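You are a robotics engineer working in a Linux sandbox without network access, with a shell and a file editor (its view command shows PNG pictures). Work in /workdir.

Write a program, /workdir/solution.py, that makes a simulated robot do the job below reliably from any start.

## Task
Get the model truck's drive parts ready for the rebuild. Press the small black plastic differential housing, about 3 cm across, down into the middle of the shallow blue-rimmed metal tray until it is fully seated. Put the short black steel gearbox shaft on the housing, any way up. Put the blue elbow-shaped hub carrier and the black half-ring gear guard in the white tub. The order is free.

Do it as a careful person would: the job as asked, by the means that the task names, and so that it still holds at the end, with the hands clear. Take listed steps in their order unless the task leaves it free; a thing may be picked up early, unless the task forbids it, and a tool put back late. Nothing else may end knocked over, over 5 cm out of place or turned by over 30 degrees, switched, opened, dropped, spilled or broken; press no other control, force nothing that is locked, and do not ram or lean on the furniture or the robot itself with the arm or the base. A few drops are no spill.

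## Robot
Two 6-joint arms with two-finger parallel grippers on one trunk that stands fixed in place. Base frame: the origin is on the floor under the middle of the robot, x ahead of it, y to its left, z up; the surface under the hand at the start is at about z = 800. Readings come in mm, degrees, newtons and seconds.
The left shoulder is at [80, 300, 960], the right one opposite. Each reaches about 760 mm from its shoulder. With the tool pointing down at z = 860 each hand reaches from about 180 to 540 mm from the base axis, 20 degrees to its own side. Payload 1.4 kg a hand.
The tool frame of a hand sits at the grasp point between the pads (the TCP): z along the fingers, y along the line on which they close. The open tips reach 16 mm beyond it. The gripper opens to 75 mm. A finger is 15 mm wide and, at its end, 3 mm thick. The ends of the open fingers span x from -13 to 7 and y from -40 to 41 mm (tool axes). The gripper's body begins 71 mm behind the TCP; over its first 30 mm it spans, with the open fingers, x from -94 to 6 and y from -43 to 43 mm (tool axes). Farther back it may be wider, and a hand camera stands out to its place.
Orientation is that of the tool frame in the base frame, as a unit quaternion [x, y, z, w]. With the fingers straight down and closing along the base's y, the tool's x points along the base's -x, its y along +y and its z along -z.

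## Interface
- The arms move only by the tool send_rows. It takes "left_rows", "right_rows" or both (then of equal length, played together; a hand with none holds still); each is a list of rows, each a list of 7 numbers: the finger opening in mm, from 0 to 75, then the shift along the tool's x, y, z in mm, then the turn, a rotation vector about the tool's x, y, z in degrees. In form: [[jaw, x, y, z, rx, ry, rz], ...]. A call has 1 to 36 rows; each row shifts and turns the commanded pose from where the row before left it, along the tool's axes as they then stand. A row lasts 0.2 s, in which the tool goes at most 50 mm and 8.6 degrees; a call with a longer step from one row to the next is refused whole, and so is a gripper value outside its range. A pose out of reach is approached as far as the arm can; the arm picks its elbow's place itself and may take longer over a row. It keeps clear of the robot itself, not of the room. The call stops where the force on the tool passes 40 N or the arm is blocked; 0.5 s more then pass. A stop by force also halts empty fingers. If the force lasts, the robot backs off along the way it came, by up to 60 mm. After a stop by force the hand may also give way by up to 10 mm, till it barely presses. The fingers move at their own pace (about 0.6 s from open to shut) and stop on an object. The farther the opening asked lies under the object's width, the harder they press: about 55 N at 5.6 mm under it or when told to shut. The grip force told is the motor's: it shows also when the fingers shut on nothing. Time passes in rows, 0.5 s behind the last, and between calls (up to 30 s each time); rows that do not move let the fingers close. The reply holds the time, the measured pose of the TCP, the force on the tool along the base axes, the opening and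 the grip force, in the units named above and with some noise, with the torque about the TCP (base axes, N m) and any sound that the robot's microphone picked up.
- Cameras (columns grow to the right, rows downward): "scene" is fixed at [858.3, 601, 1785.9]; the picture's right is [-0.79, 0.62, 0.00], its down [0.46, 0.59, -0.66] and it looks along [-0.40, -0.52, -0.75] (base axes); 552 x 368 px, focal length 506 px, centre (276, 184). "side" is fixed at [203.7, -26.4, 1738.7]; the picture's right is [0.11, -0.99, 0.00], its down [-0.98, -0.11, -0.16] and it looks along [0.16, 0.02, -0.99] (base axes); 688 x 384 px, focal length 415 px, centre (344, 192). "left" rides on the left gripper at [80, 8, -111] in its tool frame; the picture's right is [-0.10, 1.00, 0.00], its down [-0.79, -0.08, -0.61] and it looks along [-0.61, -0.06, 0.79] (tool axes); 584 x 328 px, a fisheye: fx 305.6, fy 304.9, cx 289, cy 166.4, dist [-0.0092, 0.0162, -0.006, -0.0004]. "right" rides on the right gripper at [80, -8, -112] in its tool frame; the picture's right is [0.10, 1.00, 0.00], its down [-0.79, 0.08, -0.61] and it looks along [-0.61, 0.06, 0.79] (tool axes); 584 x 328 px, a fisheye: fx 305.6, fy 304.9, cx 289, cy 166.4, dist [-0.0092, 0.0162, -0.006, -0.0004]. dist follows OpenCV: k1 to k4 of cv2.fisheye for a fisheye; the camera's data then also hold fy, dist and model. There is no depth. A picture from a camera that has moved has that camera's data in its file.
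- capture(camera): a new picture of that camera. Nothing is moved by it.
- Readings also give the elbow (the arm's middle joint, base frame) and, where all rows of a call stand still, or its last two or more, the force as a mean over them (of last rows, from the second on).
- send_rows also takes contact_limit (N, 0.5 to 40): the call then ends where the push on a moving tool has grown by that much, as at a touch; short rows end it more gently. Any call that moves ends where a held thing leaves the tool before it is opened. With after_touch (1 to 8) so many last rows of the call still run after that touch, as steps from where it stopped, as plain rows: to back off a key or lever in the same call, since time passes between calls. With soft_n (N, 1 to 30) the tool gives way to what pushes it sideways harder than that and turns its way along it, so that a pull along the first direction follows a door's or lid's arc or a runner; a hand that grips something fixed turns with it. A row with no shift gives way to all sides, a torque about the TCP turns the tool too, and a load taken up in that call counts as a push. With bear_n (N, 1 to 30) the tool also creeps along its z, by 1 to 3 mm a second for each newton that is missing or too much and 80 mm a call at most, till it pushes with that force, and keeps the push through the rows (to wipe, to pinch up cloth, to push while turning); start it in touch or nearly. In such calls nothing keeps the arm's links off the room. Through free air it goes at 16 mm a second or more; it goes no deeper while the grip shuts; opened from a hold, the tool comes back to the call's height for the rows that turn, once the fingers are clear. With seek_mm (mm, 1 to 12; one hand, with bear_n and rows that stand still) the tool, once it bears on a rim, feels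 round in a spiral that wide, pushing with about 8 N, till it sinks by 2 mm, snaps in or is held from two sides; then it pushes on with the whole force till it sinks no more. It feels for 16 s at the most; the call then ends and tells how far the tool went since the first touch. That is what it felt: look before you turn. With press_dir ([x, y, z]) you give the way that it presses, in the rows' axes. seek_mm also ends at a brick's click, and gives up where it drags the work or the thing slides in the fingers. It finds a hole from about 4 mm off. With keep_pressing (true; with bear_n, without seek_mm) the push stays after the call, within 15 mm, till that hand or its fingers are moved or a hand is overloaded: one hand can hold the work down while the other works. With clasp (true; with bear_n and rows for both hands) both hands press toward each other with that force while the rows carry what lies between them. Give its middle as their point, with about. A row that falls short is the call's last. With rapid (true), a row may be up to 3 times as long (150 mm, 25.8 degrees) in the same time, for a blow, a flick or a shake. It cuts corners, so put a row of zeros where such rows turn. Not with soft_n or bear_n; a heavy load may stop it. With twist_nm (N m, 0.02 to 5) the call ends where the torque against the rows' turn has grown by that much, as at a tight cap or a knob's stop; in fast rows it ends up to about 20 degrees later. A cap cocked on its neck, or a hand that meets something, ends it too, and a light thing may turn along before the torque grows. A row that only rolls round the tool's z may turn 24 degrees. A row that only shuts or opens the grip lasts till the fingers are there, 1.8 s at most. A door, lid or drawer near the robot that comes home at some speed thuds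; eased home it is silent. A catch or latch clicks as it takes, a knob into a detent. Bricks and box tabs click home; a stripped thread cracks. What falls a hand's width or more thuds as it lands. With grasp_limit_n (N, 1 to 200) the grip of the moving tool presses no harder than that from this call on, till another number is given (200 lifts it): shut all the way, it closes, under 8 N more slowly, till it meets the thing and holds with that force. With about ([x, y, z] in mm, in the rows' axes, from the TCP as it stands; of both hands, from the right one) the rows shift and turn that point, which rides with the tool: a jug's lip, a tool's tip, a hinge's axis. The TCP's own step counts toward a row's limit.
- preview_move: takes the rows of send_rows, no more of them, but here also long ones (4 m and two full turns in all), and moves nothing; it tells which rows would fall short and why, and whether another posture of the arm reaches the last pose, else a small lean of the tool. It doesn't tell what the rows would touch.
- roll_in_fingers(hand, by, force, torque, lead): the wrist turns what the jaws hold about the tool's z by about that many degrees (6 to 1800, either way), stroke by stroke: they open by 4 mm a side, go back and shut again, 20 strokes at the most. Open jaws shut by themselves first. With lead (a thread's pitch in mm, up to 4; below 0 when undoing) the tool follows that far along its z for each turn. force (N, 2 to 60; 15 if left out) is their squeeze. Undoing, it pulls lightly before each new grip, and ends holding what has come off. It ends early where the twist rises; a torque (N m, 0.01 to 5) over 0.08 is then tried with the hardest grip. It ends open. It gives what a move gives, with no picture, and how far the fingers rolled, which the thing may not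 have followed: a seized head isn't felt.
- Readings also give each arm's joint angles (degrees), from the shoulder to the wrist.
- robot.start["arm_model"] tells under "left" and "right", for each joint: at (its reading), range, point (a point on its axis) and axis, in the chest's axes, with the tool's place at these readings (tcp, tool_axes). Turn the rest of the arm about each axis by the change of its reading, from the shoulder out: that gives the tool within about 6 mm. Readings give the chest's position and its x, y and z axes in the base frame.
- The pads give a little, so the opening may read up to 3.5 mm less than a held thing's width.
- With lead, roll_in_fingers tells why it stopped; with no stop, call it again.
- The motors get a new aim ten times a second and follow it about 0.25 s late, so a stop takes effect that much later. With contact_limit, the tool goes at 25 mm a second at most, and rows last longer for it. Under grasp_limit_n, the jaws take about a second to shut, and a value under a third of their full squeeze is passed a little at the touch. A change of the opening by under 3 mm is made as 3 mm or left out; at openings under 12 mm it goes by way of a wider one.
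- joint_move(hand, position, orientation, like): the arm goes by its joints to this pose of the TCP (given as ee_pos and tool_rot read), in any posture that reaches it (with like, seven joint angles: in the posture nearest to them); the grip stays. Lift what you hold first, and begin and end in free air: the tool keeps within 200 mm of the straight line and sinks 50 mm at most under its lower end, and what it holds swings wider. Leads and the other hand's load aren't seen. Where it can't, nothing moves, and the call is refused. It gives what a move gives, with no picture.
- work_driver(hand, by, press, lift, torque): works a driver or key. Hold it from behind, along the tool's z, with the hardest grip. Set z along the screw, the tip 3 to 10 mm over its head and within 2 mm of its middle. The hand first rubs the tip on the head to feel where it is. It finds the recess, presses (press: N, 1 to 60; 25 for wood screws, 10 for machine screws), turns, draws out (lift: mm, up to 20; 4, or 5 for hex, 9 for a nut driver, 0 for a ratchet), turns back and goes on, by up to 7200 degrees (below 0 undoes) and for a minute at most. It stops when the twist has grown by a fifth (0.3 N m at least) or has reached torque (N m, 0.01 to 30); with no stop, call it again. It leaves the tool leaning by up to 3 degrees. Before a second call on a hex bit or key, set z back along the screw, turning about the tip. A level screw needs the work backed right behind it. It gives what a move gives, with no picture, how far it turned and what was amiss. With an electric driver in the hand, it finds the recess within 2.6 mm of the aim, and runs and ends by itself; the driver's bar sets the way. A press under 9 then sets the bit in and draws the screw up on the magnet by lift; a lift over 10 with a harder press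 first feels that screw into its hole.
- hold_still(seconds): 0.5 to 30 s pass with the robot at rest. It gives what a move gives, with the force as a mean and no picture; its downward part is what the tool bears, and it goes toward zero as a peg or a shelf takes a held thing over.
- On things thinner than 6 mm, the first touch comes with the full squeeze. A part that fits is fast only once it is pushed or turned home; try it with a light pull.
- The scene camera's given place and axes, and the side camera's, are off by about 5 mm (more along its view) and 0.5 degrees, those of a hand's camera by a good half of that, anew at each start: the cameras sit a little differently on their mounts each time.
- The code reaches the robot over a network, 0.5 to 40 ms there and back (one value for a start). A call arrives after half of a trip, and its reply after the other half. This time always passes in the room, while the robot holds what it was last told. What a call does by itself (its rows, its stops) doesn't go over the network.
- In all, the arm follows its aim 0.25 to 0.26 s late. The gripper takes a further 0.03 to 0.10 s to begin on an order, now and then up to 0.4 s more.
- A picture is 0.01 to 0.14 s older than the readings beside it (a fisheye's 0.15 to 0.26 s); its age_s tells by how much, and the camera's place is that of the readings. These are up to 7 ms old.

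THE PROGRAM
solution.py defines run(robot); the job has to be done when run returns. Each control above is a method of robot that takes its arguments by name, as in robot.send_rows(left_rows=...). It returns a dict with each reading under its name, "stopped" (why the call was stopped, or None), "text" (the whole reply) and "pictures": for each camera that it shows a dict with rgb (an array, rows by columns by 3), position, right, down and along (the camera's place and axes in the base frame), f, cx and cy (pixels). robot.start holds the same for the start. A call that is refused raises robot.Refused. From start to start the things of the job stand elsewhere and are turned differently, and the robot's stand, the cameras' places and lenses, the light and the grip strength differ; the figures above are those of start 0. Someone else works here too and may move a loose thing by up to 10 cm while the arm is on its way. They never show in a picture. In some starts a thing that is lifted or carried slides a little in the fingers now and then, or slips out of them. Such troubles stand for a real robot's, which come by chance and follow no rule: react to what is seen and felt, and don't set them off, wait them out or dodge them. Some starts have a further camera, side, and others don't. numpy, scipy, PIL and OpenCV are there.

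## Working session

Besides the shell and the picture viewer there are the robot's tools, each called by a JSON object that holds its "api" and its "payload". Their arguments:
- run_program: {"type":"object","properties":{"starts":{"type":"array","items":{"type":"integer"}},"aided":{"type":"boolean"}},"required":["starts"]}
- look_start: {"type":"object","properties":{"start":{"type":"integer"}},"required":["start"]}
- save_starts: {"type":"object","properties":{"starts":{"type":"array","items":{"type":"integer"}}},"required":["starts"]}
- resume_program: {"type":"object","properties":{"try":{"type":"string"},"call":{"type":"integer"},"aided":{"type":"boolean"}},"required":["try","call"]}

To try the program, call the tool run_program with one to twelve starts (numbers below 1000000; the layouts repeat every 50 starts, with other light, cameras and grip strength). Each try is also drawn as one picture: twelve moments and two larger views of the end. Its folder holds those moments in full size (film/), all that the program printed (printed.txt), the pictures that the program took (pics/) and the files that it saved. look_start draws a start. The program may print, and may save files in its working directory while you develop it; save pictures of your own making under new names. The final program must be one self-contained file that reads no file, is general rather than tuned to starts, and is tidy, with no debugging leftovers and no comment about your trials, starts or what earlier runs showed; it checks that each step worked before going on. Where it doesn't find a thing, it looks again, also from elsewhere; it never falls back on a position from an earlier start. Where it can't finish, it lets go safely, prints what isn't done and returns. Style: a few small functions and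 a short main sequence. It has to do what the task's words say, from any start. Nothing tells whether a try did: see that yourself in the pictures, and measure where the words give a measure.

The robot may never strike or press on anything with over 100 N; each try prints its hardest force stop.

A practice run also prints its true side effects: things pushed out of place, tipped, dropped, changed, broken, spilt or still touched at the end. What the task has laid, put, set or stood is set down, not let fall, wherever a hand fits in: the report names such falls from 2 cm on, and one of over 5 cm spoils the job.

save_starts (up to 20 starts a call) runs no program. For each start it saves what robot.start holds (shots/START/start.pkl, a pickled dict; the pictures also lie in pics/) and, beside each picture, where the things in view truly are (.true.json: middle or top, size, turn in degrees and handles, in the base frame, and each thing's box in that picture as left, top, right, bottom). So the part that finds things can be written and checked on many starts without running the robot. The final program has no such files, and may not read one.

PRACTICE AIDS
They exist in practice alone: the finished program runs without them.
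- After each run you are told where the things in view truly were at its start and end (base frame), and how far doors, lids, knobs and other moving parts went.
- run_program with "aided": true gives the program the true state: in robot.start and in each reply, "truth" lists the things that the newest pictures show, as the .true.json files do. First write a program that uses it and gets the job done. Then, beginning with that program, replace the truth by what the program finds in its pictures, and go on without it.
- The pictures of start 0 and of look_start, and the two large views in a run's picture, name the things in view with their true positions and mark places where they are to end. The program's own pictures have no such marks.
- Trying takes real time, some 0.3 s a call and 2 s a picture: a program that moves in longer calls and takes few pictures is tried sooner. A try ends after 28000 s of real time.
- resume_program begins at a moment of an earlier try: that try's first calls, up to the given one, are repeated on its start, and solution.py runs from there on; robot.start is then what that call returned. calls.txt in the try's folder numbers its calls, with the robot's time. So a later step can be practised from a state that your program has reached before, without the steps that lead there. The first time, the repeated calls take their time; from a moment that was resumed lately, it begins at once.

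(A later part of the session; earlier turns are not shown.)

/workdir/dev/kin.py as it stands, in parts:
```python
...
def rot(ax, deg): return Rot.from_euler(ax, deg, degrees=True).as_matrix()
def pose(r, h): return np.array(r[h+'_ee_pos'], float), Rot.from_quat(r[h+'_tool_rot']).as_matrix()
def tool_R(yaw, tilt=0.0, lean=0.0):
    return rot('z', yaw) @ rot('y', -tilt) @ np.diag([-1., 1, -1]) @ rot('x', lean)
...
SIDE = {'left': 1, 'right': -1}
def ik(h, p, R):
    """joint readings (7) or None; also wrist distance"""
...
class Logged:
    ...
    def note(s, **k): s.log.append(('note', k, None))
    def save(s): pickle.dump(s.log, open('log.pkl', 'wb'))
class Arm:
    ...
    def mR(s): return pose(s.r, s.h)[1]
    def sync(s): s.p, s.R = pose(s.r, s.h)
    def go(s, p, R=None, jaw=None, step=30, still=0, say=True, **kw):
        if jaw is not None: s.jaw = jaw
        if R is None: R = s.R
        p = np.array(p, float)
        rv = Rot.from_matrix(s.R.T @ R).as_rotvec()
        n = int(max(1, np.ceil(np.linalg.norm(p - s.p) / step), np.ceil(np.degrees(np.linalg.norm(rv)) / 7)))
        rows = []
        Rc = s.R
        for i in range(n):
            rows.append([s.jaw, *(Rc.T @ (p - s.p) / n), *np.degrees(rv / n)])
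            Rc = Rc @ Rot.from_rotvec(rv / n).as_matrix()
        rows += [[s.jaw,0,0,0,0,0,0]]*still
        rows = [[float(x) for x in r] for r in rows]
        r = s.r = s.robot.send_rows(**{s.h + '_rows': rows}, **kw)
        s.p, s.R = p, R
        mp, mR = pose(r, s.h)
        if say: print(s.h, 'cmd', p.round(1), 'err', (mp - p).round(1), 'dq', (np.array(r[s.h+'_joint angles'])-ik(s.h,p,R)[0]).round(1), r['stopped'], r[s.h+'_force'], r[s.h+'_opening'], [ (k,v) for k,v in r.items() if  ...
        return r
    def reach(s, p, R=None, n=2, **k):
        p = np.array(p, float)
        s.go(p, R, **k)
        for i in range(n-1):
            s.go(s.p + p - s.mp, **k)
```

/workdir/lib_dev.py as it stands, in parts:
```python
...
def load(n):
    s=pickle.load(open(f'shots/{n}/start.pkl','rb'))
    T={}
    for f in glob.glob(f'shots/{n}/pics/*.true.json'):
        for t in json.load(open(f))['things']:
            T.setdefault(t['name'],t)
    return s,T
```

{"api": "run_program", "payload": {"starts": [3], "aided": true}}

```text
start 3: the program ran to its end; ended at 138 s after 149 calls; force stops 8, the hardest at 61 N; side effects: none; picture: runs/004_start3/film.png
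truly, at the start (base frame, mm): differential housing middle [378.0, 99.0, 806.0], turned -85.0 degrees; blue parts tray top [586.0, 137.0, 802.0], turned 67.0 degrees; gearbox shaft middle [340.0, -143.0, 805.0], turned -96.0 degrees; blue hub carrier middle [290.0, 78.0, 808.0], turned -68.0 degrees; screw tub middle [594.0, -110.0, 834.0], turned -180.0 degrees; gear guard middle [608.0, 40.0, 810.0], turned 155.0 degrees; swollen battery pack middle [575.0, -300.0, 815.0], turned -85.0 degrees; wire offcut middle [580.0, 265.0, 804.0], turned -90.0 degrees; front right wheel hub middle [567.0, 409.0, 854.0], turned to 0.0 degrees (shut 0.0, open 360.0); outer pack socket middle [626.0, 308.0, 806.0], turned -16.0 degrees; wire offcut middle [620.0, 246.0, 804.0], turned -90.0 degrees; black battery lead middle [643.0, 386.0, 852.0]; blue parts tray middle [583.0, 136.0, 806.0], turned 87.0 degrees; red battery lead middle [649.0, 384.0, 853.0]; wire offcut middle [562.0, 511.0, 804.0], turned -90.0 degrees; slanted shim middle [675.0, 360.0, 804.0], turned -108.0 degrees
truly, at the end (base frame, mm): differential housing middle [369.0, 16.0, 806.0], turned -85.0 degrees; blue parts tray top [586.0, 137.0, 802.0], turned 67.0 degrees; gearbox shaft middle [340.0, -143.0, 805.0], turned -96.0 degrees; blue hub carrier middle [290.0, 80.0, 808.0], turned -70.0 degrees; screw tub middle [594.0, -110.0, 834.0], turned -180.0 degrees; gear guard middle [608.0, 40.0, 810.0], turned 155.0 degrees; swollen battery pack middle [575.0, -300.0, 815.0], turned -85.0 degrees; blue parts tray middle [583.0, 136.0, 806.0], turned 87.0 degrees; open tin of tip tinner middle [695.0, -315.0, 805.0], turned -90.0 degrees; hex key middle [685.0, -160.0, 802.0], turned -80.0 degrees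; nut driver middle [700.0, 30.0, 815.0], turned 86.0 degrees; wire offcut middle [580.0, 265.0, 804.0], turned -90.0 degrees; steering wheel middle [741.0, -175.0, 952.0], turned to -0.0 degrees (shut -35.0, open 35.0); wire offcut middle [620.0, 246.0, 804.0], turned -90.0 degrees; soldering iron middle [803.0, -390.0, 835.0], turned -90.0 degrees; radio transmitter middle [780.0, -204.0, 916.0], turned -90.0 degrees
truly, parts that move: front right wheel hub turns from 0 (shut) to 360 (open) degrees: 0 at the start, 0 to 0 on the way, 0 at the end; steering wheel turns from -35 (shut) to 35 (open) degrees: -0 at the start, -0 to -0 on the way, -0 at the end; throttle trigger slides from 0 (shut) to 12 (open) mm: -0 at the start, -0 to -0 on the way, -0 at the end
e tool passed its limit at 53 N (the readings are from after the stop); the commanded pose is now the measured one [3.0, 0.8, -1.7] 71.5 []
left cmd [381.  44. 834.] err [-44.7 151.6   1.9] dq [-38.1   3.6   0.    8.1  21.7 -39.1   7.3] None [8.7, 10.6, 14.2] 74.2 []
left cmd [ 425.7 -107.6  832.1] err [-86.3 304.5   5.6] dq [-45.8 -32.4   0.   74.1  -9.4 -36.   -2.1] stopped in row 3 (left hand): the force on the tool passed its limit at 40 N (the readings are from after the stop); the commanded pose is now the measured one [-2.4, 1.7, 0.8] 74.2 []
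left cmd [ 325. -169.  833.] err [ 22.1 246.4  39.2] dq [-40.9 -36.    0.   68.5 -28.8 -35.5  33.6] None [2.6, 0.6, -0.4] 74.4 []
left cmd [ 302.9 -415.4  793.8] err [211.2 355.2  66.8] dq [-44.4  -4.2   0.    3.7  -7.8 -36.7  38.3] None [-3.8, 5.5, 7.8] 74.4 []
left cmd [ 340. -173.  833.] err [-27.6 257.8  11.4] dq [-38.8 -37.5   0.   73.9 -29.6 -32.1  36.7] None [-2.5, 0.1, 1.9] 74.4 []
left cmd [ 367.6 -430.8  821.6] err [ 72.1 440.   23.4] dq [-44.5  -6.    0.   15.4  22.3 -36.   40.8] stopped in row 10 (left hand): the force on the tool passed its limit at 61 N (the readings are from after the stop); the commanded pose is now the measured one [-2.1, 1.6, -0.4] 74.4 []
left cmd [ 355. -169.  833.] err [-85.5 248.5 142.5] dq [-34.4 -36.7   0.   41.2  34.8 -34.6  41.8] None [4.2, -0.3, 0.6] 74.4 []
left cmd [ 440.5 -417.5  690.5] err [-131.6  426.9  132.8] dq [-31.7 -37.8   0.   64.1  20.9 -35.4  54.6] stopped in row 11 (left hand): the force on the tool passed its limit at 43 N (the readings are from after the stop); the commanded pose is now the measured one [3.7, 0.5, 3.0] 74.2 []
left cmd [ 366. -158.  833.] err [-58.6 181.3  45.2] dq [-28.4 -10.6   0.   25.3  31.6 -43.4  33.4] None [6.3, -1.8, -0.6] 74.4 []
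left cmd [ 424.6 -339.3  787.8] err [-80.1 329.   35.3] dq [-30.9 -21.1   0.   46.2  18.  -45.6  31.3] stopped in row 5 (left hand): the force on the tool passed its limit at 40 N (the readings are from after the stop); the commanded pose is now the measured one [2.7, -1.6, -0.4] 74.4 []
left cmd [ 370. -143.  833.] err [-39.7 145.3  -2. ] dq [-27.5  -3.4   0.   23.6  17.3 -52.6   7. ] None [9.7, -3.8, -3.6] 74.4 []
left cmd [ 409.7 -288.3  835. ] err [-40.6 252.4 -10.1] dq [-29.8  -7.6   0.   27.2  11.7 -54.7   4.9] stopped in row 4 (left hand): the force on the tool passed its limit at 40 N (the readings are from after the stop); the commanded pose is now the measured one [2.2, -0.4, -0.3] 74.4 []
```

```bash
cd /workdir; cut -c1-200 runs/004_start3/printed.txt | head -92 | sed 's/left cmd//'
```

```text
 [450. 120. 900.] err [-1.9  1.9  1. ] dq [-0.2 -0.4  0.   0.3  0.4 -0.   0.1] None [-6.7, 2.6, -0.1] 74.9 []
 [450. 120. 903.] err [-0.5  0.9  0. ] dq [-0.2 -0.2  0.   0.4 -0.2 -0.   0.1] None [-4.5, 2.5, -2.1] 74.9 []
 [450. 120. 906.] err [ 0.   1.6 -1.3] dq [-0.2 -0.1  0.   0.5 -0.4 -0.1 -0. ] None [-5.8, 2.5, -0.8] 74.9 []
 [450. 120. 909.] err [-0.5  1.5 -1.9] dq [-0.2  0.   0.   0.5 -0.3 -0.1 -0. ] None [-3.6, 1.5, -1.9] 74.9 []
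 [450. 120. 912.] err [-1.4  2.  -3.8] dq [-0.2  0.   0.   0.7 -0.4 -0.1 -0. ] None [-1.3, 0.2, -2.4] 74.9 []
 [450. 120. 915.] err [-0.7  1.4 -3.8] dq [-0.2  0.1  0.   0.6 -0.4 -0.1 -0. ] None [1.1, -0.8, -1.6] 74.9 []
 [450. 120. 918.] err [-2.1  2.2 -5.2] dq [-0.2  0.3  0.   0.7 -0.3 -0.1 -0. ] None [-2.0, 0.9, -3.3] 74.9 []
 [450. 120. 915.] err [-2.1  2.  -2.3] dq [-0.2  0.1  0.   0.2  0.4 -0.  -0. ] None [1.0, 0.1, -0.8] 74.9 []
 [450. 120. 912.] err [-0.7  1.4  0.5] dq [-0.2  0.1  0.  -0.3  0.6 -0.1 -0. ] None [0.9, 0.1, 0.8] 74.9 []
 [450. 120. 909.] err [0.3 0.8 2.3] dq [-0.2  0.   0.  -0.5  0.6 -0.1 -0. ] None [-1.0, 0.0, 0.3] 74.9 []
 [450. 120. 906.] err [0.1 0.4 2.5] dq [-0.1 -0.1  0.  -0.3  0.5 -0.   0.1] None [2.1, -0.9, 2.2] 74.9 []
 [450. 120. 903.] err [-0.1  0.5  3.1] dq [-0.1 -0.2  0.  -0.3  0.5 -0.   0.1] None [1.4, -1.3, 0.8] 74.9 []
 [450. 120. 900.] err [1.  0.2 4.9] dq [-0.1 -0.4  0.  -0.5  0.5 -0.   0.1] None [0.0, 0.2, 0.7] 74.9 []
 [450. 120. 897.] err [1.2 0.  6. ] dq [-0.1 -0.5  0.  -0.6  0.6 -0.   0.1] None [0.7, -0.5, 2.7] 74.9 []
 [450. 120. 894.] err [0.8 0.  6.6] dq [-0.1 -0.6  0.  -0.6  0.6 -0.   0.1] None [1.3, 0.2, 2.4] 74.9 []
 [450. 120. 897.] err [0.9 0.3 3.7] dq [-0.1 -0.4  0.  -0.1  0.1 -0.   0.1] None [-1.8, 0.8, 1.0] 74.9 []
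 [450. 120. 900.] err [-0.2  1.   0.7] dq [-0.2 -0.3  0.   0.4 -0.3 -0.   0.1] None [-3.8, 1.8, -0.2] 74.9 []
 [452.6 118.5 900. ] err [-0.6  1.5  1.8] dq [-0.1 -0.6  0.   0.7 -0.4 -0.1  0.1] None [-8.7, 4.8, -2.5] 74.9 []
 [455.2 117.  900. ] err [0.1 0.8 1.8] dq [-0.2 -0.6  0.   0.6 -0.4 -0.1  0. ] None [-5.3, 2.9, -0.5] 74.9 []
 [457.8 115.5 900. ] err [0.1 1.2 2.2] dq [-0.2 -0.6  0.   0.5 -0.4 -0.1 -0. ] None [-5.5, 2.6, -0.5] 74.9 []
 [460.4 114.  900. ] err [0.2 1.4 2.4] dq [-0.2 -0.6  0.   0.5 -0.3 -0.1 -0. ] None [-4.6, 2.7, -0.9] 74.9 []
 [463.  112.5 900. ] err [0.4 1.6 1.6] dq [-0.3 -0.6  0.   0.5 -0.5 -0.1 -0.1] None [-3.7, 2.8, -0.4] 74.9 []
 [465.6 111.  900. ] err [0.5 1.4 2.1] dq [-0.2 -0.6  0.   0.4 -0.4 -0.1 -0.1] None [-4.5, 2.8, -1.6] 74.9 []
 [463.  112.5 900. ] err [1.2 0.7 0.5] dq [-0.2  0.1  0.  -0.2 -0.1 -0.1 -0.1] None [2.7, -0.9, 0.7] 74.9 []
 [460.4 114.  900. ] err [ 0.2  1.  -3.3] dq [-0.1  0.8  0.  -0.4  0.4 -0.1 -0. ] None [4.1, -1.4, 0.3] 74.9 []
 [457.8 115.5 900. ] err [-0.6  0.9 -5.3] dq [-0.1  0.9  0.  -0.3  0.4 -0.1 -0. ] None [4.3, -2.6, 0.0] 74.9 []
 [455.2 117.  900. ] err [ 0.3  0.3 -4.2] dq [-0.1  1.   0.  -0.6  0.5 -0.1  0. ] None [6.3, -2.7, 0.4] 74.9 []
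 [452.6 118.5 900. ] err [ 0.2  1.4 -3.9] dq [-0.2  0.9  0.  -0.5  0.5 -0.1  0.1] None [8.7, -3.6, 0.2] 74.9 []
 [450. 120. 900.] err [-0.4  1.  -4.6] dq [-0.1  0.9  0.  -0.4  0.4 -0.   0.1] None [6.6, -3.2, -0.1] 74.9 []
 [447.4 121.5 900. ] err [ 0.3  0.7 -3.7] dq [-0.1  1.   0.  -0.6  0.6 -0.   0.1] None [6.4, -3.2, 0.1] 74.9 []
 [444.8 123.  900. ] err [ 0.2  0.3 -4.7] dq [-0.1  1.1  0.  -0.7  0.6 -0.   0.2] None [3.5, -0.9, -0.5] 74.9 []
 [447.4 121.5 900. ] err [-2.6  1.4 -4.9] dq [-0.   0.5  0.   0.3  0.3 -0.   0.1] None [-1.0, 0.8, -0.7] 74.9 []
 [450. 120. 900.] err [-1.2  1.  -1.1] dq [-0.1 -0.2  0.   0.5 -0.1 -0.   0.1] None [-5.8, 3.3, -0.8] 74.9 []
 [451.5 122.6 900. ] err [-1.9 -0.8 -0.5] dq [ 0.2 -0.2  0.   0.5 -0.1  0.1  0.4] None [-3.4, 0.5, -1.9] 74.9 []
 [453.  125.2 900. ] err [-1.5 -1.2  0.5] dq [ 0.2 -0.3  0.   0.4 -0.2  0.1  0.5] None [-6.7, 1.8, -2.7] 74.9 []
 [454.5 127.8 900. ] err [-1.1 -1.1  1.3] dq [ 0.3 -0.4  0.   0.3 -0.1  0.3  0.5] None [-4.0, 1.0, 0.0] 74.9 []
 [456.  130.4 900. ] err [-1.2 -1.1  1.6] dq [ 0.3 -0.5  0.   0.3 -0.1  0.3  0.4] None [-2.9, 0.8, 0.2] 74.9 []
 [457.5 133.  900. ] err [-1.2 -0.4  1.8] dq [ 0.2 -0.6  0.   0.5 -0.1  0.3  0.3] None [-2.9, 1.4, -0.2] 74.9 []
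 [459.  135.6 900. ] err [-1.5 -0.9  1.6] dq [ 0.3 -0.6  0.   0.5 -0.2  0.3  0.4] None [-4.6, 1.1, -0.7] 74.9 []
 [457.5 133.  900. ] err [-0.3  0.9  1.7] dq [-0.  -0.5  0.   0.4 -0.1  0.2  0.1] None [-3.2, 0.4, 0.0] 74.9 []
 [456.  130.4 900. ] err [0.5 1.9 2.1] dq [-0.2 -0.4  0.   0.2 -0.1  0.  -0.2] None [2.6, 0.2, 0.4] 74.9 []
 [454.5 127.8 900. ] err [0.8 1.4 1.7] dq [-0.2 -0.3  0.   0.1 -0.  -0.  -0.2] None [-2.4, 1.3, -0.5] 74.9 []
 [453.  125.2 900. ] err [0.8 1.  2. ] dq [-0.2 -0.2  0.  -0.   0.  -0.2 -0.2] None [0.5, 0.3, 2.1] 74.9 []
 [451.5 122.6 900. ] err [0.8 0.2 1.8] dq [-0.2 -0.1  0.  -0.1  0.1 -0.3 -0.2] None [0.6, 1.1, 1.2] 74.9 []
 [450. 120. 900.] err [ 0.8 -0.5  2.1] dq [-0.1 -0.1  0.  -0.2  0.1 -0.3 -0. ] None [0.8, 0.7, -0.1] 74.9 []
 [448.5 117.4 900. ] err [1.6 0.4 1.7] dq [-0.3 -0.   0.  -0.3  0.2 -0.4 -0.2] None [0.6, 1.1, 0.0] 74.9 []
 [447.  114.8 900. ] err [1.9 1.2 1.7] dq [-0.4  0.   0.  -0.4  0.2 -0.4 -0.3] None [-0.3, 0.3, 0.3] 74.9 []
 [448.5 117.4 900. ] err [ 0.9 -0.4  1.8] dq [-0.1 -0.   0.  -0.3  0.2 -0.3  0. ] None [0.7, -0.1, 0.2] 74.9 []
 [450. 120. 900.] err [ 0.  -1.8  1.7] dq [ 0.1 -0.1  0.  -0.2  0.1 -0.1  0.3] None [-0.4, -0.2, -0.3] 74.9 []
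 [380.5 103.3 838. ] err [ 1.2 -1.1  4.7] dq [-0.2 -0.6  0.  -0.3  0.3 -0.4  0.2] None [0.9, -0.2, 1.4] 74.9 []
 [379.3 104.5 833.3] err [ 0.5 -1.1  4.9] dq [-0.1 -0.7  0.  -0.3  0.4 -0.4  0.2] None [0.5, -0.6, 1.4] 74.9 []
 [366.  23. 838.] err [ 1.6 -0.7  6.2] dq [-0.1 -0.6  0.  -0.5  0.6  0.  -0.1] None [0.7, 0.8, 1.2] 74.9 []
 [364.4  23.7 831.8] err [ 2.  -0.6  5.6] dq [-0.2 -0.5  0.  -0.5  0.6  0.  -0.2] None [0.5, 0.5, 1.0] 74.9 []
 [363.5  22.3 838. ] err [ 0.4 -1.7  6.6] dq [ 0.2 -0.8  0.  -0.3  0.3  0.  -0.3] None [-0.5, 0.2, 1.8] 74.9 []
 [363.1  24.1 831.4] err [ 0.1 -1.9  6.9] dq [ 0.2 -0.8  0.  -0.3  0.4  0.  -0.2] None [-1.1, -0.5, 2.4] 74.9 []
 [361.7  20.5 838. ] err [ 1.  -3.   5.8] dq [ 0.2 -0.5  0.  -0.5  0.2  0.  -0.2] None [0.3, -0.2, 1.4] 74.9 []
 [360.6  23.5 832.2] err [-0.5 -0.9  2.6] dq [ 0.1 -0.3  0.  -0.1  0.2  0.   0. ] None [0.0, -2.4, 0.8] 74.9 []
 [361.  18. 838.] err [ 2.3 -2.7  7. ] dq [ 0.1 -0.7  0.  -0.6  0.2  0.  -0.7] None [-0.5, -0.3, 1.4] 74.9 []
 [358.7  20.7 831. ] err [ 1.  -2.3  3.5] dq [ 0.2 -0.2  0.  -0.5  0.3  0.  -0.4] None [-0.1, -0.1, 1.5] 74.9 []
 [361.7  15.5 838. ] err [-0.4 -0.7  6.8] dq [ 0.1 -1.4  0.   0.6 -0.3  0.  -0.5] None [-0.2, -0.3, 2.2] 74.9 []
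 [362.   16.2 831.2] err [-0.8 -0.1  4.7] dq [ 0.1 -1.   0.   0.5 -0.1  0.  -0.5] None [-0.3, -0.6, 2.1] 74.9 []
 [363.5  13.7 838. ] err [ 2.4 -2.5  6.2] dq [ 0.1 -0.3  0.  -1.   0.6  0.1 -0.1] None [-0.2, -0.6, 1.3] 74.9 []
 [361.1  16.1 831.8] err [ 0.7 -1.8  3.4] dq [ 0.1 -0.2  0.  -0.6  0.5  0.1  0. ] None [-0.8, -0.4, 1.8] 74.9 []
 [340.   3. 834.] err [20.2  7.2 26.7] dq [ -4.2  -5.4   0.    2.9  -1.8  23.2 226.6] None [-0.6, 0.7, 1.3] 74.9 []
 [319.8  -4.2 807.3] err [40.6 18.2 19.7] dq [ -7.3  -2.9   0.    0.5  -0.5  23.6 223.2] None [-1.9, 0.2, 2.2] 74.9 []
 [351.  -8. 834.] err [16.6 34.  16.7] dq [ -6.8  -0.6   0.   -2.5  14.1  23.2 193.9] None [0.6, 1.4, 1.3] 74.9 []
 [334.4 -42.  817.3] err [29.2 88.9  5.1] dq [-14.3  -4.2   0.    6.7  11.1  21.9 185.5] None [2.9, -3.9, 5.7] 74.9 []
 [366. -12. 834.] err [ 2.  74.7 19.5] dq [-11.7  -0.7   0.   -3.6  29.5  15.8 162.2] None [0.3, 0.8, 0.9] 74.9 []
 [364.  -86.7 814.5] err [  3.2 185.7   7.5] dq [-25.5 -14.3   0.   23.8  16.2  10.1 146.1] None [0.6, -5.0, 8.4] 74.6 []
 [381.  -8. 834.] err [-13.  125.6  14.6] dq [-19.6  -1.9   0.   -0.6  38.2   4.3 133.5] None [1.3, 0.0, 1.8] 74.9 []
 [ 394.  -133.6  819.4] err [-11.7 300.9   4. ] dq [-42.4 -22.    0.   41.7  17.4  -8.8 104.6] None [-7.3, -8.6, 16.5] 74.4 []
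 [392.   3. 834.] err [ -9.4 181.9  -0.9] dq [-31.    1.7   0.   -1.6  41.9  -8.2 106.1] None [4.5, -0.6, 0.7] 74.9 []
 [ 401.4 -178.9  834.9] err [  8.4 402.6  -1.1] dq [-56.4 -24.1   0.   57.5  21.8 -23.5  70.7] stopped in row 8 (left hand): the force on the tool passed its limit at 42 N (the readings are fr
 [396.  18. 834.] err [  6.9 205.5  -1.3] dq [-42.4  15.    0.  -16.9  49.8 -27.9  60. ] None [5.9, 7.4, 10.2] 74.6 []
 [ 389.1 -187.5  835.3] err [ 17.7 415.   -1.7] dq [-58.5 -25.2   0.   58.3  12.9 -31.2  41.3] stopped in row 3 (left hand): the force on the tool passed its limit at 42 N (the readings are fr
 [392.  33. 834.] err [-66.1 163.1  11.8] dq [-37.8   1.6   0.    7.5  35.  -38.2  40.7] None [4.4, 1.1, -1.6] 74.9 []
 [ 458.1 -130.1  822.2] err [-111.3  330.3   15.2] dq [-46.5 -31.8   0.   72.3   5.6 -38.5  25.4] stopped in row 4 (left hand): the force on the tool passed its limit at 53 N (the readings are
 [381.  44. 834.] err [-44.7 151.6   1.9] dq [-38.1   3.6   0.    8.1  21.7 -39.1   7.3] None [8.7, 10.6, 14.2] 74.2 []
 [ 425.7 -107.6  832.1] err [-86.3 304.5   5.6] dq [-45.8 -32.4   0.   74.1  -9.4 -36.   -2.1] stopped in row 3 (left hand): the force on the tool passed its limit at 40 N (the readings are fr
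 [ 325. -169.  833.] err [ 22.1 246.4  39.2] dq [-40.9 -36.    0.   68.5 -28.8 -35.5  33.6] None [2.6, 0.6, -0.4] 74.4 []
 [ 302.9 -415.4  793.8] err [211.2 355.2  66.8] dq [-44.4  -4.2   0.    3.7  -7.8 -36.7  38.3] None [-3.8, 5.5, 7.8] 74.4 []
 [ 340. -173.  833.] err [-27.6 257.8  11.4] dq [-38.8 -37.5   0.   73.9 -29.6 -32.1  36.7] None [-2.5, 0.1, 1.9] 74.4 []
 [ 367.6 -430.8  821.6] err [ 72.1 440.   23.4] dq [-44.5  -6.    0.   15.4  22.3 -36.   40.8] stopped in row 10 (left hand): the force on the tool passed its limit at 61 N (the readings are f
 [ 355. -169.  833.] err [-85.5 248.5 142.5] dq [-34.4 -36.7   0.   41.2  34.8 -34.6  41.8] None [4.2, -0.3, 0.6] 74.4 []
 [ 440.5 -417.5  690.5] err [-131.6  426.9  132.8] dq [-31.7 -37.8   0.   64.1  20.9 -35.4  54.6] stopped in row 11 (left hand): the force on the tool passed its limit at 43 N (the readings ar
 [ 366. -158.  833.] err [-58.6 181.3  45.2] dq [-28.4 -10.6   0.   25.3  31.6 -43.4  33.4] None [6.3, -1.8, -0.6] 74.4 []
 [ 424.6 -339.3  787.8] err [-80.1 329.   35.3] dq [-30.9 -21.1   0.   46.2  18.  -45.6  31.3] stopped in row 5 (left hand): the force on the tool passed its limit at 40 N (the readings are fr
 [ 370. -143.  833.] err [-39.7 145.3  -2. ] dq [-27.5  -3.4   0.   23.6  17.3 -52.6   7. ] None [9.7, -3.8, -3.6] 74.4 []
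 [ 409.7 -288.3  835. ] err [-40.6 252.4 -10.1] dq [-29.8  -7.6   0.   27.2  11.7 -54.7   4.9] stopped in row 4 (left hand): the force on the tool passed its limit at 40 N (the readings are fr
```

View /workdir/runs/004_start3/film.png

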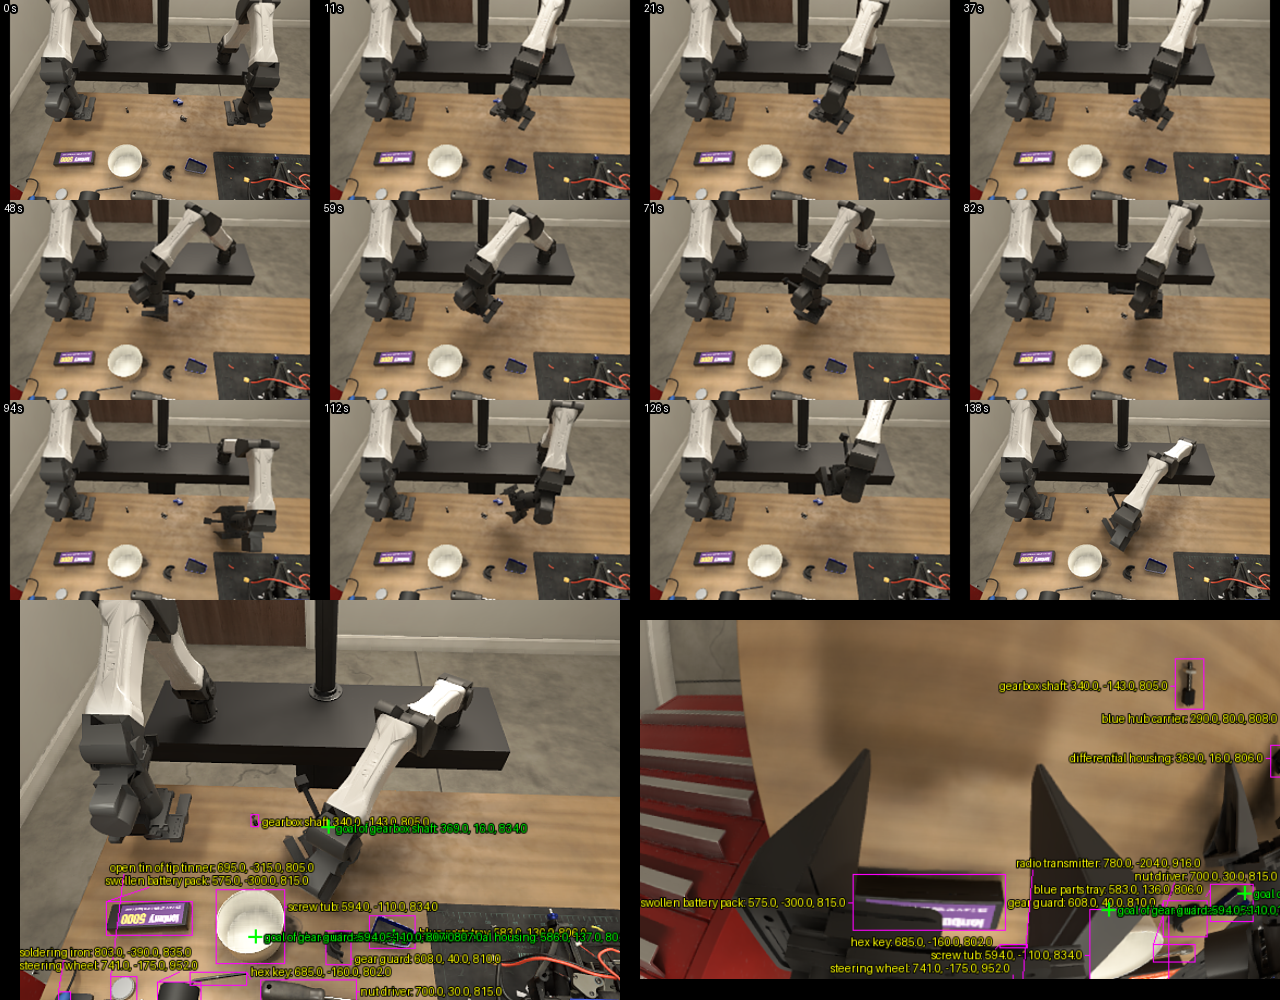

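```bash
cd /workdir; python3 - <<'E'
s=open('dev/kin.py').read()
a=s.index("        rv = Rot.from_matrix(s.R.T @ R).as_rotvec()"); b=s.index("        rows += [[s.jaw,0,0,0,0,0,0]]*still")
s=s[:a]+'''        y0, y1 = s.yaw(s.p, s.R), s.yaw(p, R)
        A0, A1 = rot('z', -y0) @ s.R, rot('z', -y1) @ R
        rv = Rot.from_matrix(A0.T @ A1).as_rotvec()
        n = int(max(1, np.ceil(np.linalg.norm(p - s.p) / step), np.ceil(np.hypot(np.degrees(np.linalg.norm(rv)), y1-y0) / 7.5)))
        rows = []
        Rc = s.R
        for i in range(1, n+1):
            Rn = rot('z', y0+(y1-y0)*i/n) @ A0 @ Rot.from_rotvec(rv*i/n).as_matrix()
            rows.append([s.jaw, *(Rc.T @ (p - s.p) / n), *Rot.from_matrix(Rc.T @ Rn).as_rotvec(degrees=True)])
            Rc = Rn
'''+s[b:]
s=s.replace("        mp, mR = pose(r, s.h)\n","        mp, mR = pose(r, s.h)\n        if r['stopped']: s.sync()\n")
s=s.replace("    def sync(s)","""    def yaw(s, p, R):
        az = np.degrees(np.arctan2(p[1]-300*SIDE[s.h], p[0]-60))
        y = np.degrees(np.arctan2(-R[0,1], R[1,1]))
        return az + (y-az+180) % 360 - 180
    def sync(s)""")
open('dev/kin.py','w').write(s)
E
cat > solution.py <<'E'
import sys; sys.path.insert(0,'/workdir/dev')
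from kin import *
def run(robot):
    robot = Logged(robot)
    T = {t['name']: t for t in robot.start['truth'] if 'centre' in t}
    def upd(r):
        for t in r['truth']:
            if 'centre' in t: T[t['name']] = t
    def ok(h,p,R):
        q,d = ik(h,p,R)
        return d<505 and abs(q[6])<112 and abs(q[4])<84 and abs(q[5]-90)<80
    arms = {h: Arm(robot, h) for h in SIDE}
    for h, names in (('left', ['differential housing']), ('right', ['gearbox shaft', 'differential housing'])):
        A = arms[h]
        home = A.p.copy()
        for name in names:
            c = np.array(T[name]['centre'])
            A.go(c+[0,0,70], tool_R(-40*SIDE[h])); upd(robot.capture(camera=h)); A.go(A.p, still=8); upd(robot.capture(camera=h))
            for tilt, hgt in ((0, 36), (25, 32)):
                for yaw in range(-150, 151, 30)[::1 if tilt else -1]:
                    c = np.array(T[name]['centre'])
                    R = tool_R(yaw, tilt)
                    p = c + [0,0,hgt] - rot('z',yaw) @ [(5 if tilt==0 else -20),0,0]
                    if not ok(h,p,R): continue
                    A.go(A.p+[0,0,20], say=False)
                    A.go(p+[0,0,20], R, say=False)
                    A.reach(p, R, still=1)
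                    robot.note(name=name, yaw=yaw, tilt=tilt)
                    upd(robot.capture(camera=h))
            A.go(A.p+[0,0,60])
        A.go(home+[-60,0,60], tool_R(0))
    robot.save()
E
```

```text
(no output)
```

{"api": "run_program", "payload": {"starts": [9], "aided": true}}

```text
start 9: the program ran to its end; ended at 186 s after 202 calls; force stops 0; side effects: screw tub was pushed out of place; picture: runs/005_start9/film.png
truly, at the start (base frame, mm): differential housing middle [409.0, 58.0, 806.0], turned 49.0 degrees; blue parts tray top [624.0, 33.0, 802.0], turned 58.0 degrees; gearbox shaft middle [421.0, -85.0, 805.0], turned -177.0 degrees; blue hub carrier middle [286.0, -82.0, 808.0], turned -21.0 degrees; screw tub middle [521.0, -105.0, 834.0], turned -91.0 degrees; gear guard middle [517.0, 50.0, 810.0], turned -84.0 degrees; 8 mm socket screw middle [565.0, 324.0, 804.0], turned -90.0 degrees; swollen battery pack middle [575.0, -300.0, 815.0], turned -85.0 degrees; front right wheel hub middle [567.0, 409.0, 854.0], turned to 0.0 degrees (shut 0.0, open 360.0); wire offcut middle [580.0, 265.0, 804.0], turned -90.0 degrees; outer pack socket middle [626.0, 308.0, 806.0], turned -16.0 degrees; wire offcut middle [620.0, 246.0, 804.0], turned -90.0 degrees; black battery lead middle [643.0, 386.0, 852.0]; red battery lead middle [649.0, 384.0, 853.0]; slanted shim middle [675.0, 360.0, 804.0], turned -108.0 degrees; wide wedge shim middle [681.0, 343.0, 804.0], turned -90.0 degrees
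truly, at the end (base frame, mm): differential housing middle [409.0, 58.0, 806.0], turned 49.0 degrees; blue parts tray top [624.0, 33.0, 802.0], turned 58.0 degrees; gearbox shaft middle [366.0, -48.0, 805.0], turned 160.0 degrees; blue hub carrier middle [286.0, -82.0, 808.0], turned -21.0 degrees; screw tub middle [455.0, -70.0, 834.0], turned -71.0 degrees; gear guard middle [517.0, 50.0, 810.0], turned -84.0 degrees; swollen battery pack middle [575.0, -300.0, 815.0], turned -85.0 degrees; front right wheel hub middle [567.0, 409.0, 854.0], turned to 0.0 degrees (shut 0.0, open 360.0); open tin of tip tinner middle [695.0, -315.0, 805.0], turned -90.0 degrees; outer pack socket middle [626.0, 308.0, 806.0], turned -16.0 degrees; hex key middle [685.0, -160.0, 802.0], turned -80.0 degrees; black battery lead middle [643.0, 386.0, 852.0]; red battery lead middle [649.0, 384.0, 853.0]; black power lead middle [644.0, 484.0, 873.0]; red power lead middle [649.0, 477.0, 877.0]; steering wheel middle [741.0, -175.0, 952.0], turned to -0.0 degrees (shut -35.0, open 35.0)
truly, parts that move: front right wheel hub turns from 0 (shut) to 360 (open) degrees: 0 at the start, 0 to 0 on the way, 0 at the end; steering wheel turns from -35 (shut) to 35 (open) degrees: -0 at the start, -0 to -0 on the way, -0 at the end; outer battery door turns from 0 (shut) to 90 (open) degrees: 90 at the start, 90 to 90 on the way, 90 at the end
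 [-5.5, -6.1, 1.9] 74.9 []
right cmd [409.  58. 876.] err [ 5.4 -1.4  8.7] dq [  0.4  -6.1   0.    7.2 -10.6  -0.2 -12.1] None [-5.9, -6.3, -0.9] 74.9 []
right cmd [413.3  55.5 842. ] err [-5.3 -9.7 -1.9] dq [ -0.5 -11.2   0.   21.4 -15.2  -0.1 -12.6] None [-1.0, -0.5, 1.3] 74.9 []
right cmd [418.7  65.2 843.9] err [ -7.1 -11.   -4.6] dq [ -0.6 -12.8   0.   25.3 -17.1  -0.1 -12.8] None [-3.2, -5.3, 0.1] 74.9 []
right cmd [406.5  62.3 842. ] err [ -7.7 -11.7  -6.8] dq [ -0.7  -6.4   0.   13.8 -11.9  -0.7 -13.2] None [1.3, 2.4, 1.0] 74.9 []
right cmd [414.2  74.1 848.8] err [ -7.9 -13.   -3.1] dq [ -0.9  -9.4   0.   18.8 -14.4  -0.7 -12.9] None [-4.6, -4.9, 0.1] 74.9 []
right cmd [426.3  48.  838. ] err [-0.7 -4.5 -2. ] dq [ -0.9 -10.5   0.   20.6 -20.9  -2.8 -13.2] None [1.1, 0.2, 1.6] 74.9 []
right cmd [427.   52.5 840. ] err [-4.4 -8.3 -7.9] dq [ -0.8 -11.1   0.   23.2 -22.   -2.7 -13.5] None [-3.2, -4.5, 0.4] 74.9 []
right cmd [429.  58. 838.] err [-5.8 -6.2 -3. ] dq [ -0.7  -8.2   0.   17.  -16.9  -4.4 -12.2] None [-1.1, 1.3, 2.5] 74.9 []
right cmd [434.8  64.2 841. ] err [-8.5 -7.7 -7. ] dq [ -0.6  -8.9   0.   19.2 -18.2  -4.4 -12.1] None [-3.4, -4.5, -0.1] 74.9 []
right cmd [426.3  68.  838. ] err [-5.4 -4.1  1.3] dq [ -0.7  -6.7   0.   13.3 -12.8  -5.3 -11.2] None [-2.1, -0.6, 2.8] 74.9 []
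right cmd [431.7  72.1 836.7] err [-9.8 -8.  -5.3] dq [ -0.6  -6.9   0.   15.1 -13.5  -5.3 -11.1] None [-3.9, -3.8, 0.2] 74.9 []
right cmd [419.   75.3 838. ] err [-6.8 -5.9 -0.5] dq [ -0.7  -5.6   0.   11.3  -9.1  -5.3 -11.4] None [-2.9, -1.1, 2.5] 74.9 []
right cmd [425.8  81.2 838.5] err [-10.7  -8.   -5.3] dq [ -0.5  -6.2   0.   13.3 -10.1  -5.2 -11.4] None [-3.7, -5.1, -0.2] 74.9 []
right cmd [409.  78. 838.] err [ -7.8 -10.   -1.6] dq [ -0.8  -5.8   0.   11.5  -6.7  -3.9 -12.8] None [-1.5, 1.4, 2.4] 74.9 []
right cmd [416.8  88.  839.6] err [-10.5 -13.1  -5. ] dq [ -0.8  -6.7   0.   13.8  -7.6  -3.9 -12.9] None [-2.8, -1.2, 0.2] 74.9 []
right cmd [399.   75.3 838. ] err [ -6.7 -12.5  -1.6] dq [ -0.7  -5.8   0.   11.3  -4.5  -1.1 -13.7] None [0.2, 0.5, 1.8] 74.9 []
right cmd [405.7  87.8 839.6] err [ -9.2 -16.4  -5.1] dq [ -0.7  -7.9   0.   16.2  -7.1  -1.1 -13.8] None [-4.9, -4.8, -1.1] 74.9 []
right cmd [405.7  87.8 899.6] err [-14.3 -21.3 -18.2] dq [ -0.7 -14.7   0.   32.  -14.6  -1.1 -13.9] None [-4.5, -4.3, -3.0] 74.9 []
right cmd [ 338.1 -299.7  944.3] err [ 66.2 -20.2 -32. ] dq [ -3.2  12.6   0.   -9.9  -5.5  -3.6 -15.9] None [-7.2, -0.1, -2.1] 74.9 []
```

```bash
cd /workdir; python3 - <<'E'
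import pickle
L=pickle.load(open('runs/005_start9/log.pkl','rb'))
known=set(L[0][2].keys())
seen=set()
for i,(n,k,r) in enumerate(L):
    if n=='send_rows':
        ex=[l for l in r['text'].split('\n') if l.split(':')[0] not in known and 'allow a turn' not in l]
        if ex: print(i,r['t'],ex)
E
grep -n "^right" runs/005_start9/printed.txt | head -40 | cut -c1-150
```

```text
3 4.8 ['left_mean force: [-5.56, 4.17, -0.68]', 'right_mean force: [-0.03, 0.26, 0.01]']
99 76.6 ['left_mean force: [-1.63, -0.82, -1.51]', 'right_mean force: [-5.72, -3.83, -0.93]']
186 138.1 ['right hand out of reach, approached as far as the arm can: row 11 (row 11: joint 4 at its end (1 is at the shoulder); short by 8.0 mm and 6.0 degrees)']
188 140.5 ['left_mean force: [-0.34, -0.21, -0.32]', 'right_mean force: [-6.06, -6.38, -0.81]']
190 141.3 ['right hand out of reach, approached as far as the arm can: row 1 (row 1: joint 4 at its end (1 is at the shoulder); short by 11.0 mm and 0.0 degrees)']
35:right cmd [421. -85. 875.] err [-0.9 -3.1  2.7] dq [-0.3 -1.3  0.   1.6 -0.7  0.   0.4] None [-9.3, -6.0, -1.8] 74.9 []
36:right cmd [421. -85. 875.] err [-1.1 -2.2  2.8] dq [-0.1 -1.3  0.   1.4 -0.6  0.1  0.4] None [-4.8, -3.5, -0.6] 74.9 []
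37:right cmd [423.5 -89.3 841. ] err [2.8 1.  6.2] dq [-0.1 -0.4  0.  -0.8  0.4  0.2  0.4] None [0.7, 0.1, 0.6] 74.9 []
38:right cmd [420.7 -90.4 834.8] err [3.  0.1 4.9] dq [-0.2 -0.2  0.  -0.8  0.5  0.2  0.3] None [0.9, 0.4, 1.3] 74.9 []
39:right cmd [421. -90. 841.] err [1.9 2.2 9. ] dq [ 0.2 -0.8  0.  -0.8  0.8  0.2 -0.2] None [-0.8, -0.5, 1.9] 74.9 []
40:right cmd [419.1 -92.2 832. ] err [2.3 3.4 8.7] dq [ 0.3 -0.7  0.  -1.   0.8  0.2 -0.2] None [-2.1, -2.9, 2.5] 74.9 []
41:right cmd [418.5 -89.3 841. ] err [1.  2.2 5.7] dq [ 0.2 -1.   0.   0.4 -0.4  0.1 -0.3] None [-0.4, 1.1, 1.3] 74.9 []
42:right cmd [417.5 -91.6 835.3] err [1.8 2.8 5. ] dq [ 0.2 -0.8  0.  -0.  -0.3  0.1 -0.1] None [1.7, 2.2, 1.9] 74.9 []
43:right cmd [416.7 -87.5 841. ] err [3.4 0.8 7.4] dq [-0.1 -0.3  0.  -1.3  0.9  0.  -0.5] None [0.5, 0.5, 2.0] 74.9 []
44:right cmd [413.2 -88.3 833.6] err [ 2.6 -0.2  2.3] dq [-0.1  0.1  0.  -0.7  0.4  0.  -0.5] None [2.4, 1.8, 1.3] 74.9 []
45:right cmd [411. -85. 841.] err [1.6 3.6 3.4] dq [ 0.3  0.1  0.  -0.8  0.3  0.  -0.1] None [0.7, 0.0, 0.9] 74.9 []
46:right cmd [409.4 -88.6 837.6] err [-0.7  4.1 -0.9] dq [ 0.5  0.6  0.  -0.7  0.2  0.   0.2] None [3.1, 2.7, -0.4] 74.9 []
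47:right cmd [398.7 -82.5 841. ] err [0.9 3.2 5.4] dq [ 0.4 -0.5  0.  -0.6  0.3  0.  -0. ] None [-2.1, 0.0, 1.1] 74.9 []
48:right cmd [397.7 -85.7 835.6] err [1.2 3.4 5. ] dq [ 0.3 -0.3  0.  -0.7  0.5  0.   0.3] None [0.3, 1.0, 0.4] 74.9 []
49:right cmd [388.5 -73.7 841. ] err [2.9 1.3 2.3] dq [-0.  -0.   0.  -0.5  0.   0.  -0.1] None [2.1, 0.8, 1.4] 74.9 []
50:right cmd [385.6 -74.9 838.7] err [ 0.4 -0.2 -0.7] dq [-0.1  0.4  0.  -0.4  0.3  0.  -0.2] None [2.8, 0.5, 1.1] 74.9 []
51:right cmd [391.  -83.3 837. ] err [2.7 2.9 6.3] dq [-0.2 -0.4  0.  -1.   0.6 -0.5 -0.1] None [0.9, -0.5, 1.8] 74.9 []
52:right cmd [388.3 -86.2 830.7] err [0.7 1.5 3.3] dq [-0.2 -0.1  0.  -0.7  0.7 -0.5 -0.1] None [1.8, 0.8, 0.8] 74.9 []
53:right cmd [396.3 -74.  837. ] err [3.  2.3 6.6] dq [ 0.  -0.4  0.  -0.8  0.6  0.2  0.7] None [-0.5, -0.6, 2.1] 74.9 []
54:right cmd [393.3 -76.3 830.4] err [2.3 1.  4.3] dq [-0.  -0.3  0.  -0.5  0.5  0.2  0.6] None [-0.4, -0.3, 1.6] 74.9 []
55:right cmd [399. -64. 837.] err [2.4 3.3 5.5] dq [ 0.2 -0.4  0.  -0.5  0.1  0.3  0.6] None [-0.1, 0.1, 2.6] 74.9 []
56:right cmd [396.6 -67.3 831.5] err [1.4 1.3 3.6] dq [ 0.2 -0.3  0.  -0.4  0.4  0.3  0.1] None [-1.4, -0.6, 2.0] 74.9 []
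57:right cmd [396.3 -54.  837. ] err [3.4 3.  8. ] dq [ 0.1 -0.7  0.  -0.6  0.2  0.4  0.3] None [-0.8, 0.4, 2.8] 74.9 []
58:right cmd [392.9 -57.  829. ] err [1.8 1.8 6. ] dq [ 0.2 -0.5  0.  -0.6  0.5  0.4  0.3] None [-0.6, 0.7, 1.9] 74.9 []
59:right cmd [389.  -46.7 837. ] err [4.1 3.1 6.1] dq [ 0.1 -0.3  0.  -0.8  0.1  0.3  0.2] None [0.5, 0.4, 3.0] 74.9 []
60:right cmd [384.9 -49.8 830.9] err [2.  2.2 2.3] dq [ 0.2 -0.   0.  -0.4 -0.   0.4  0.3] None [0.1, 0.9, 1.2] 74.9 []
61:right cmd [378. -37. 837.] err [3.5 1.4 6.3] dq [ 0.  -0.4  0.  -0.9  0.6  0.4  0.5] None [-0.1, -0.2, 1.8] 74.9 []
62:right cmd [374.5 -38.4 830.7] err [3.3 0.3 5. ] dq [-0.1 -0.2  0.  -0.9  0.7  0.4  0.4] None [-2.7, -0.8, 2.3] 74.9 []
63:right cmd [364.  -34.7 837. ] err [ 4.2 -0.6  4.8] dq [-0.3 -0.6  0.  -0.2 -0.1  0.3  0.2] None [-4.3, -2.9, 1.6] 74.9 []
64:right cmd [359.8 -34.1 832.2] err [ 4.2 -0.9  4.4] dq [-0.3 -0.4  0.  -0.4  0.1  0.2 -0.2] None [-0.4, -0.7, 1.7] 74.9 []
65:right cmd [359.8 -34.1 892.2] err [-1.4 -2.1 -5.6] dq [-0.   0.3  0.   0.8 -0.5  0.2  0. ] None [-1.0, -1.4, -2.6] 74.9 []
66:right cmd [409.  58. 876.] err [ 6.2 -1.1 22.3] dq [  0.3  -7.5   0.    6.8 -10.1  -0.2 -12.1] None [-5.5, -6.1, 1.9] 74.9 []
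67:right cmd [409.  58. 876.] err [ 5.4 -1.4  8.7] dq [  0.4  -6.1   0.    7.2 -10.6  -0.2 -12.1] None [-5.9, -6.3, -0.9] 74.9 []
68:right cmd [413.3  55.5 842. ] err [-5.3 -9.7 -1.9] dq [ -0.5 -11.2   0.   21.4 -15.2  -0.1 -12.6] None [-1.0, -0.5, 1.3] 74.9 []
69:right cmd [418.7  65.2 843.9] err [ -7.1 -11.   -4.6] dq [ -0.6 -12.8   0.   25.3 -17.1  -0.1 -12.8] None [-3.2, -5.3, 0.1] 74.9 []
70:right cmd [406.5  62.3 842. ] err [ -7.7 -11.7  -6.8] dq [ -0.7  -6.4   0.   13.8 -11.9  -0.7 -13.2] None [1.3, 2.4, 1.0] 74.9 []
71:right cmd [414.2  74.1 848.8] err [ -7.9 -13.   -3.1] dq [ -0.9  -9.4   0.   18.8 -14.4  -0.7 -12.9] None [-4.6, -4.9, 0.1] 74.9 []
72:right cmd [426.3  48.  838. ] err [-0.7 -4.5 -2. ] dq [ -0.9 -10.5   0.   20.6 -20.9  -2.8 -13.2] None [1.1, 0.2, 1.6] 74.9 []
73:right cmd [427.   52.5 840. ] err [-4.4 -8.3 -7.9] dq [ -0.8 -11.1   0.   23.2 -22.   -2.7 -13.5] None [-3.2, -4.5, 0.4] 74.9 []
74:right cmd [429.  58. 838.] err [-5.8 -6.2 -3. ] dq [ -0.7  -8.2   0.   17.  -16.9  -4.4 -12.2] None [-1.1, 1.3, 2.5] 74.9 []
```

```bash
cd /workdir
cat > dev/cam.py <<'E'
import numpy as np, cv2
def axes(c): return np.array([c['right'], c['down'], c['along']])
def project(c, P):
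    v = (np.asarray(P, float) - c['position']) @ axes(c).T
    if c.get('model') == 'fisheye':
        r = np.hypot(v[...,0], v[...,1]); t = np.arctan2(r, v[...,2]); k = c['dist']
        s = t*(1+k[0]*t**2+k[1]*t**4+k[2]*t**6+k[3]*t**8)/np.maximum(r,1e-9)
    else: s = 1/v[...,2]
    return np.stack([c['cx']+c['f']*s*v[...,0], c['cy']+c.get('fy',c['f'])*s*v[...,1]], -1)
def rays(c, uv):
    uv = np.asarray(uv, float)
    x = (uv[...,0]-c['cx'])/c['f']; y = (uv[...,1]-c['cy'])/c.get('fy',c['f'])
    if c.get('model') == 'fisheye':
        d = np.hypot(x,y); t = d.copy(); k = c['dist']
        for _ in range(5): t = d/(1+k[0]*t**2+k[1]*t**4+k[2]*t**6+k[3]*t**8)
        s = np.sin(t)/np.maximum(d,1e-9); v = np.stack([x*s,y*s,np.cos(t)],-1)
    else:
        v = np.stack([x,y,np.ones_like(x)],-1); v /= np.linalg.norm(v,axis=-1,keepdims=True)
    return v @ axes(c)
def on_plane(c, uv, z):
    d = rays(c, uv); return c['position'] + d*((z-c['position'][2])/d[...,2])[...,None]
E
cat > dev/ring.py <<'E'
import sys; sys.path.insert(0,'dev')
import pickle; from cam import *
from PIL import Image
L=pickle.load(open(sys.argv[1],'rb'))
name=sys.argv[2]; out=[]
for i,(n,k,r) in enumerate(L):
    if n=='note' and k['name']==name:
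        q=L[i+1][2]; h=list(q['pictures'])[0]; c=q['pictures'][h]
        if h!=sys.argv[3]: continue
        t=[t for t in q['truth'] if t['name']==name][0]
        u,v=project(c,t['centre']); 
        g=c['rgb'].astype(np.float32)
        w=44
        im=cv2.getRectSubPix(g,(2*w,2*w),(float(u),float(v)))/255
        im=cv2.resize((im.clip(0,1)**0.55*255).astype(np.uint8),None,fx=4,fy=4,interpolation=cv2.INTER_CUBIC)
        cv2.putText(im,f"{i} y{k['yaw']} t{k['tilt']}",(2,14),0,0.5,(255,0,0))
        out.append(im)
while len(out)%4: out.append(out[0]*0)
Image.fromarray(np.vstack([np.hstack(out[i:i+4]) for i in range(0,len(out),4)])).save('v/a.png')
E
python3 dev/ring.py runs/005_start9/log.pkl 'differential housing' left
```

```text
(no output)
```

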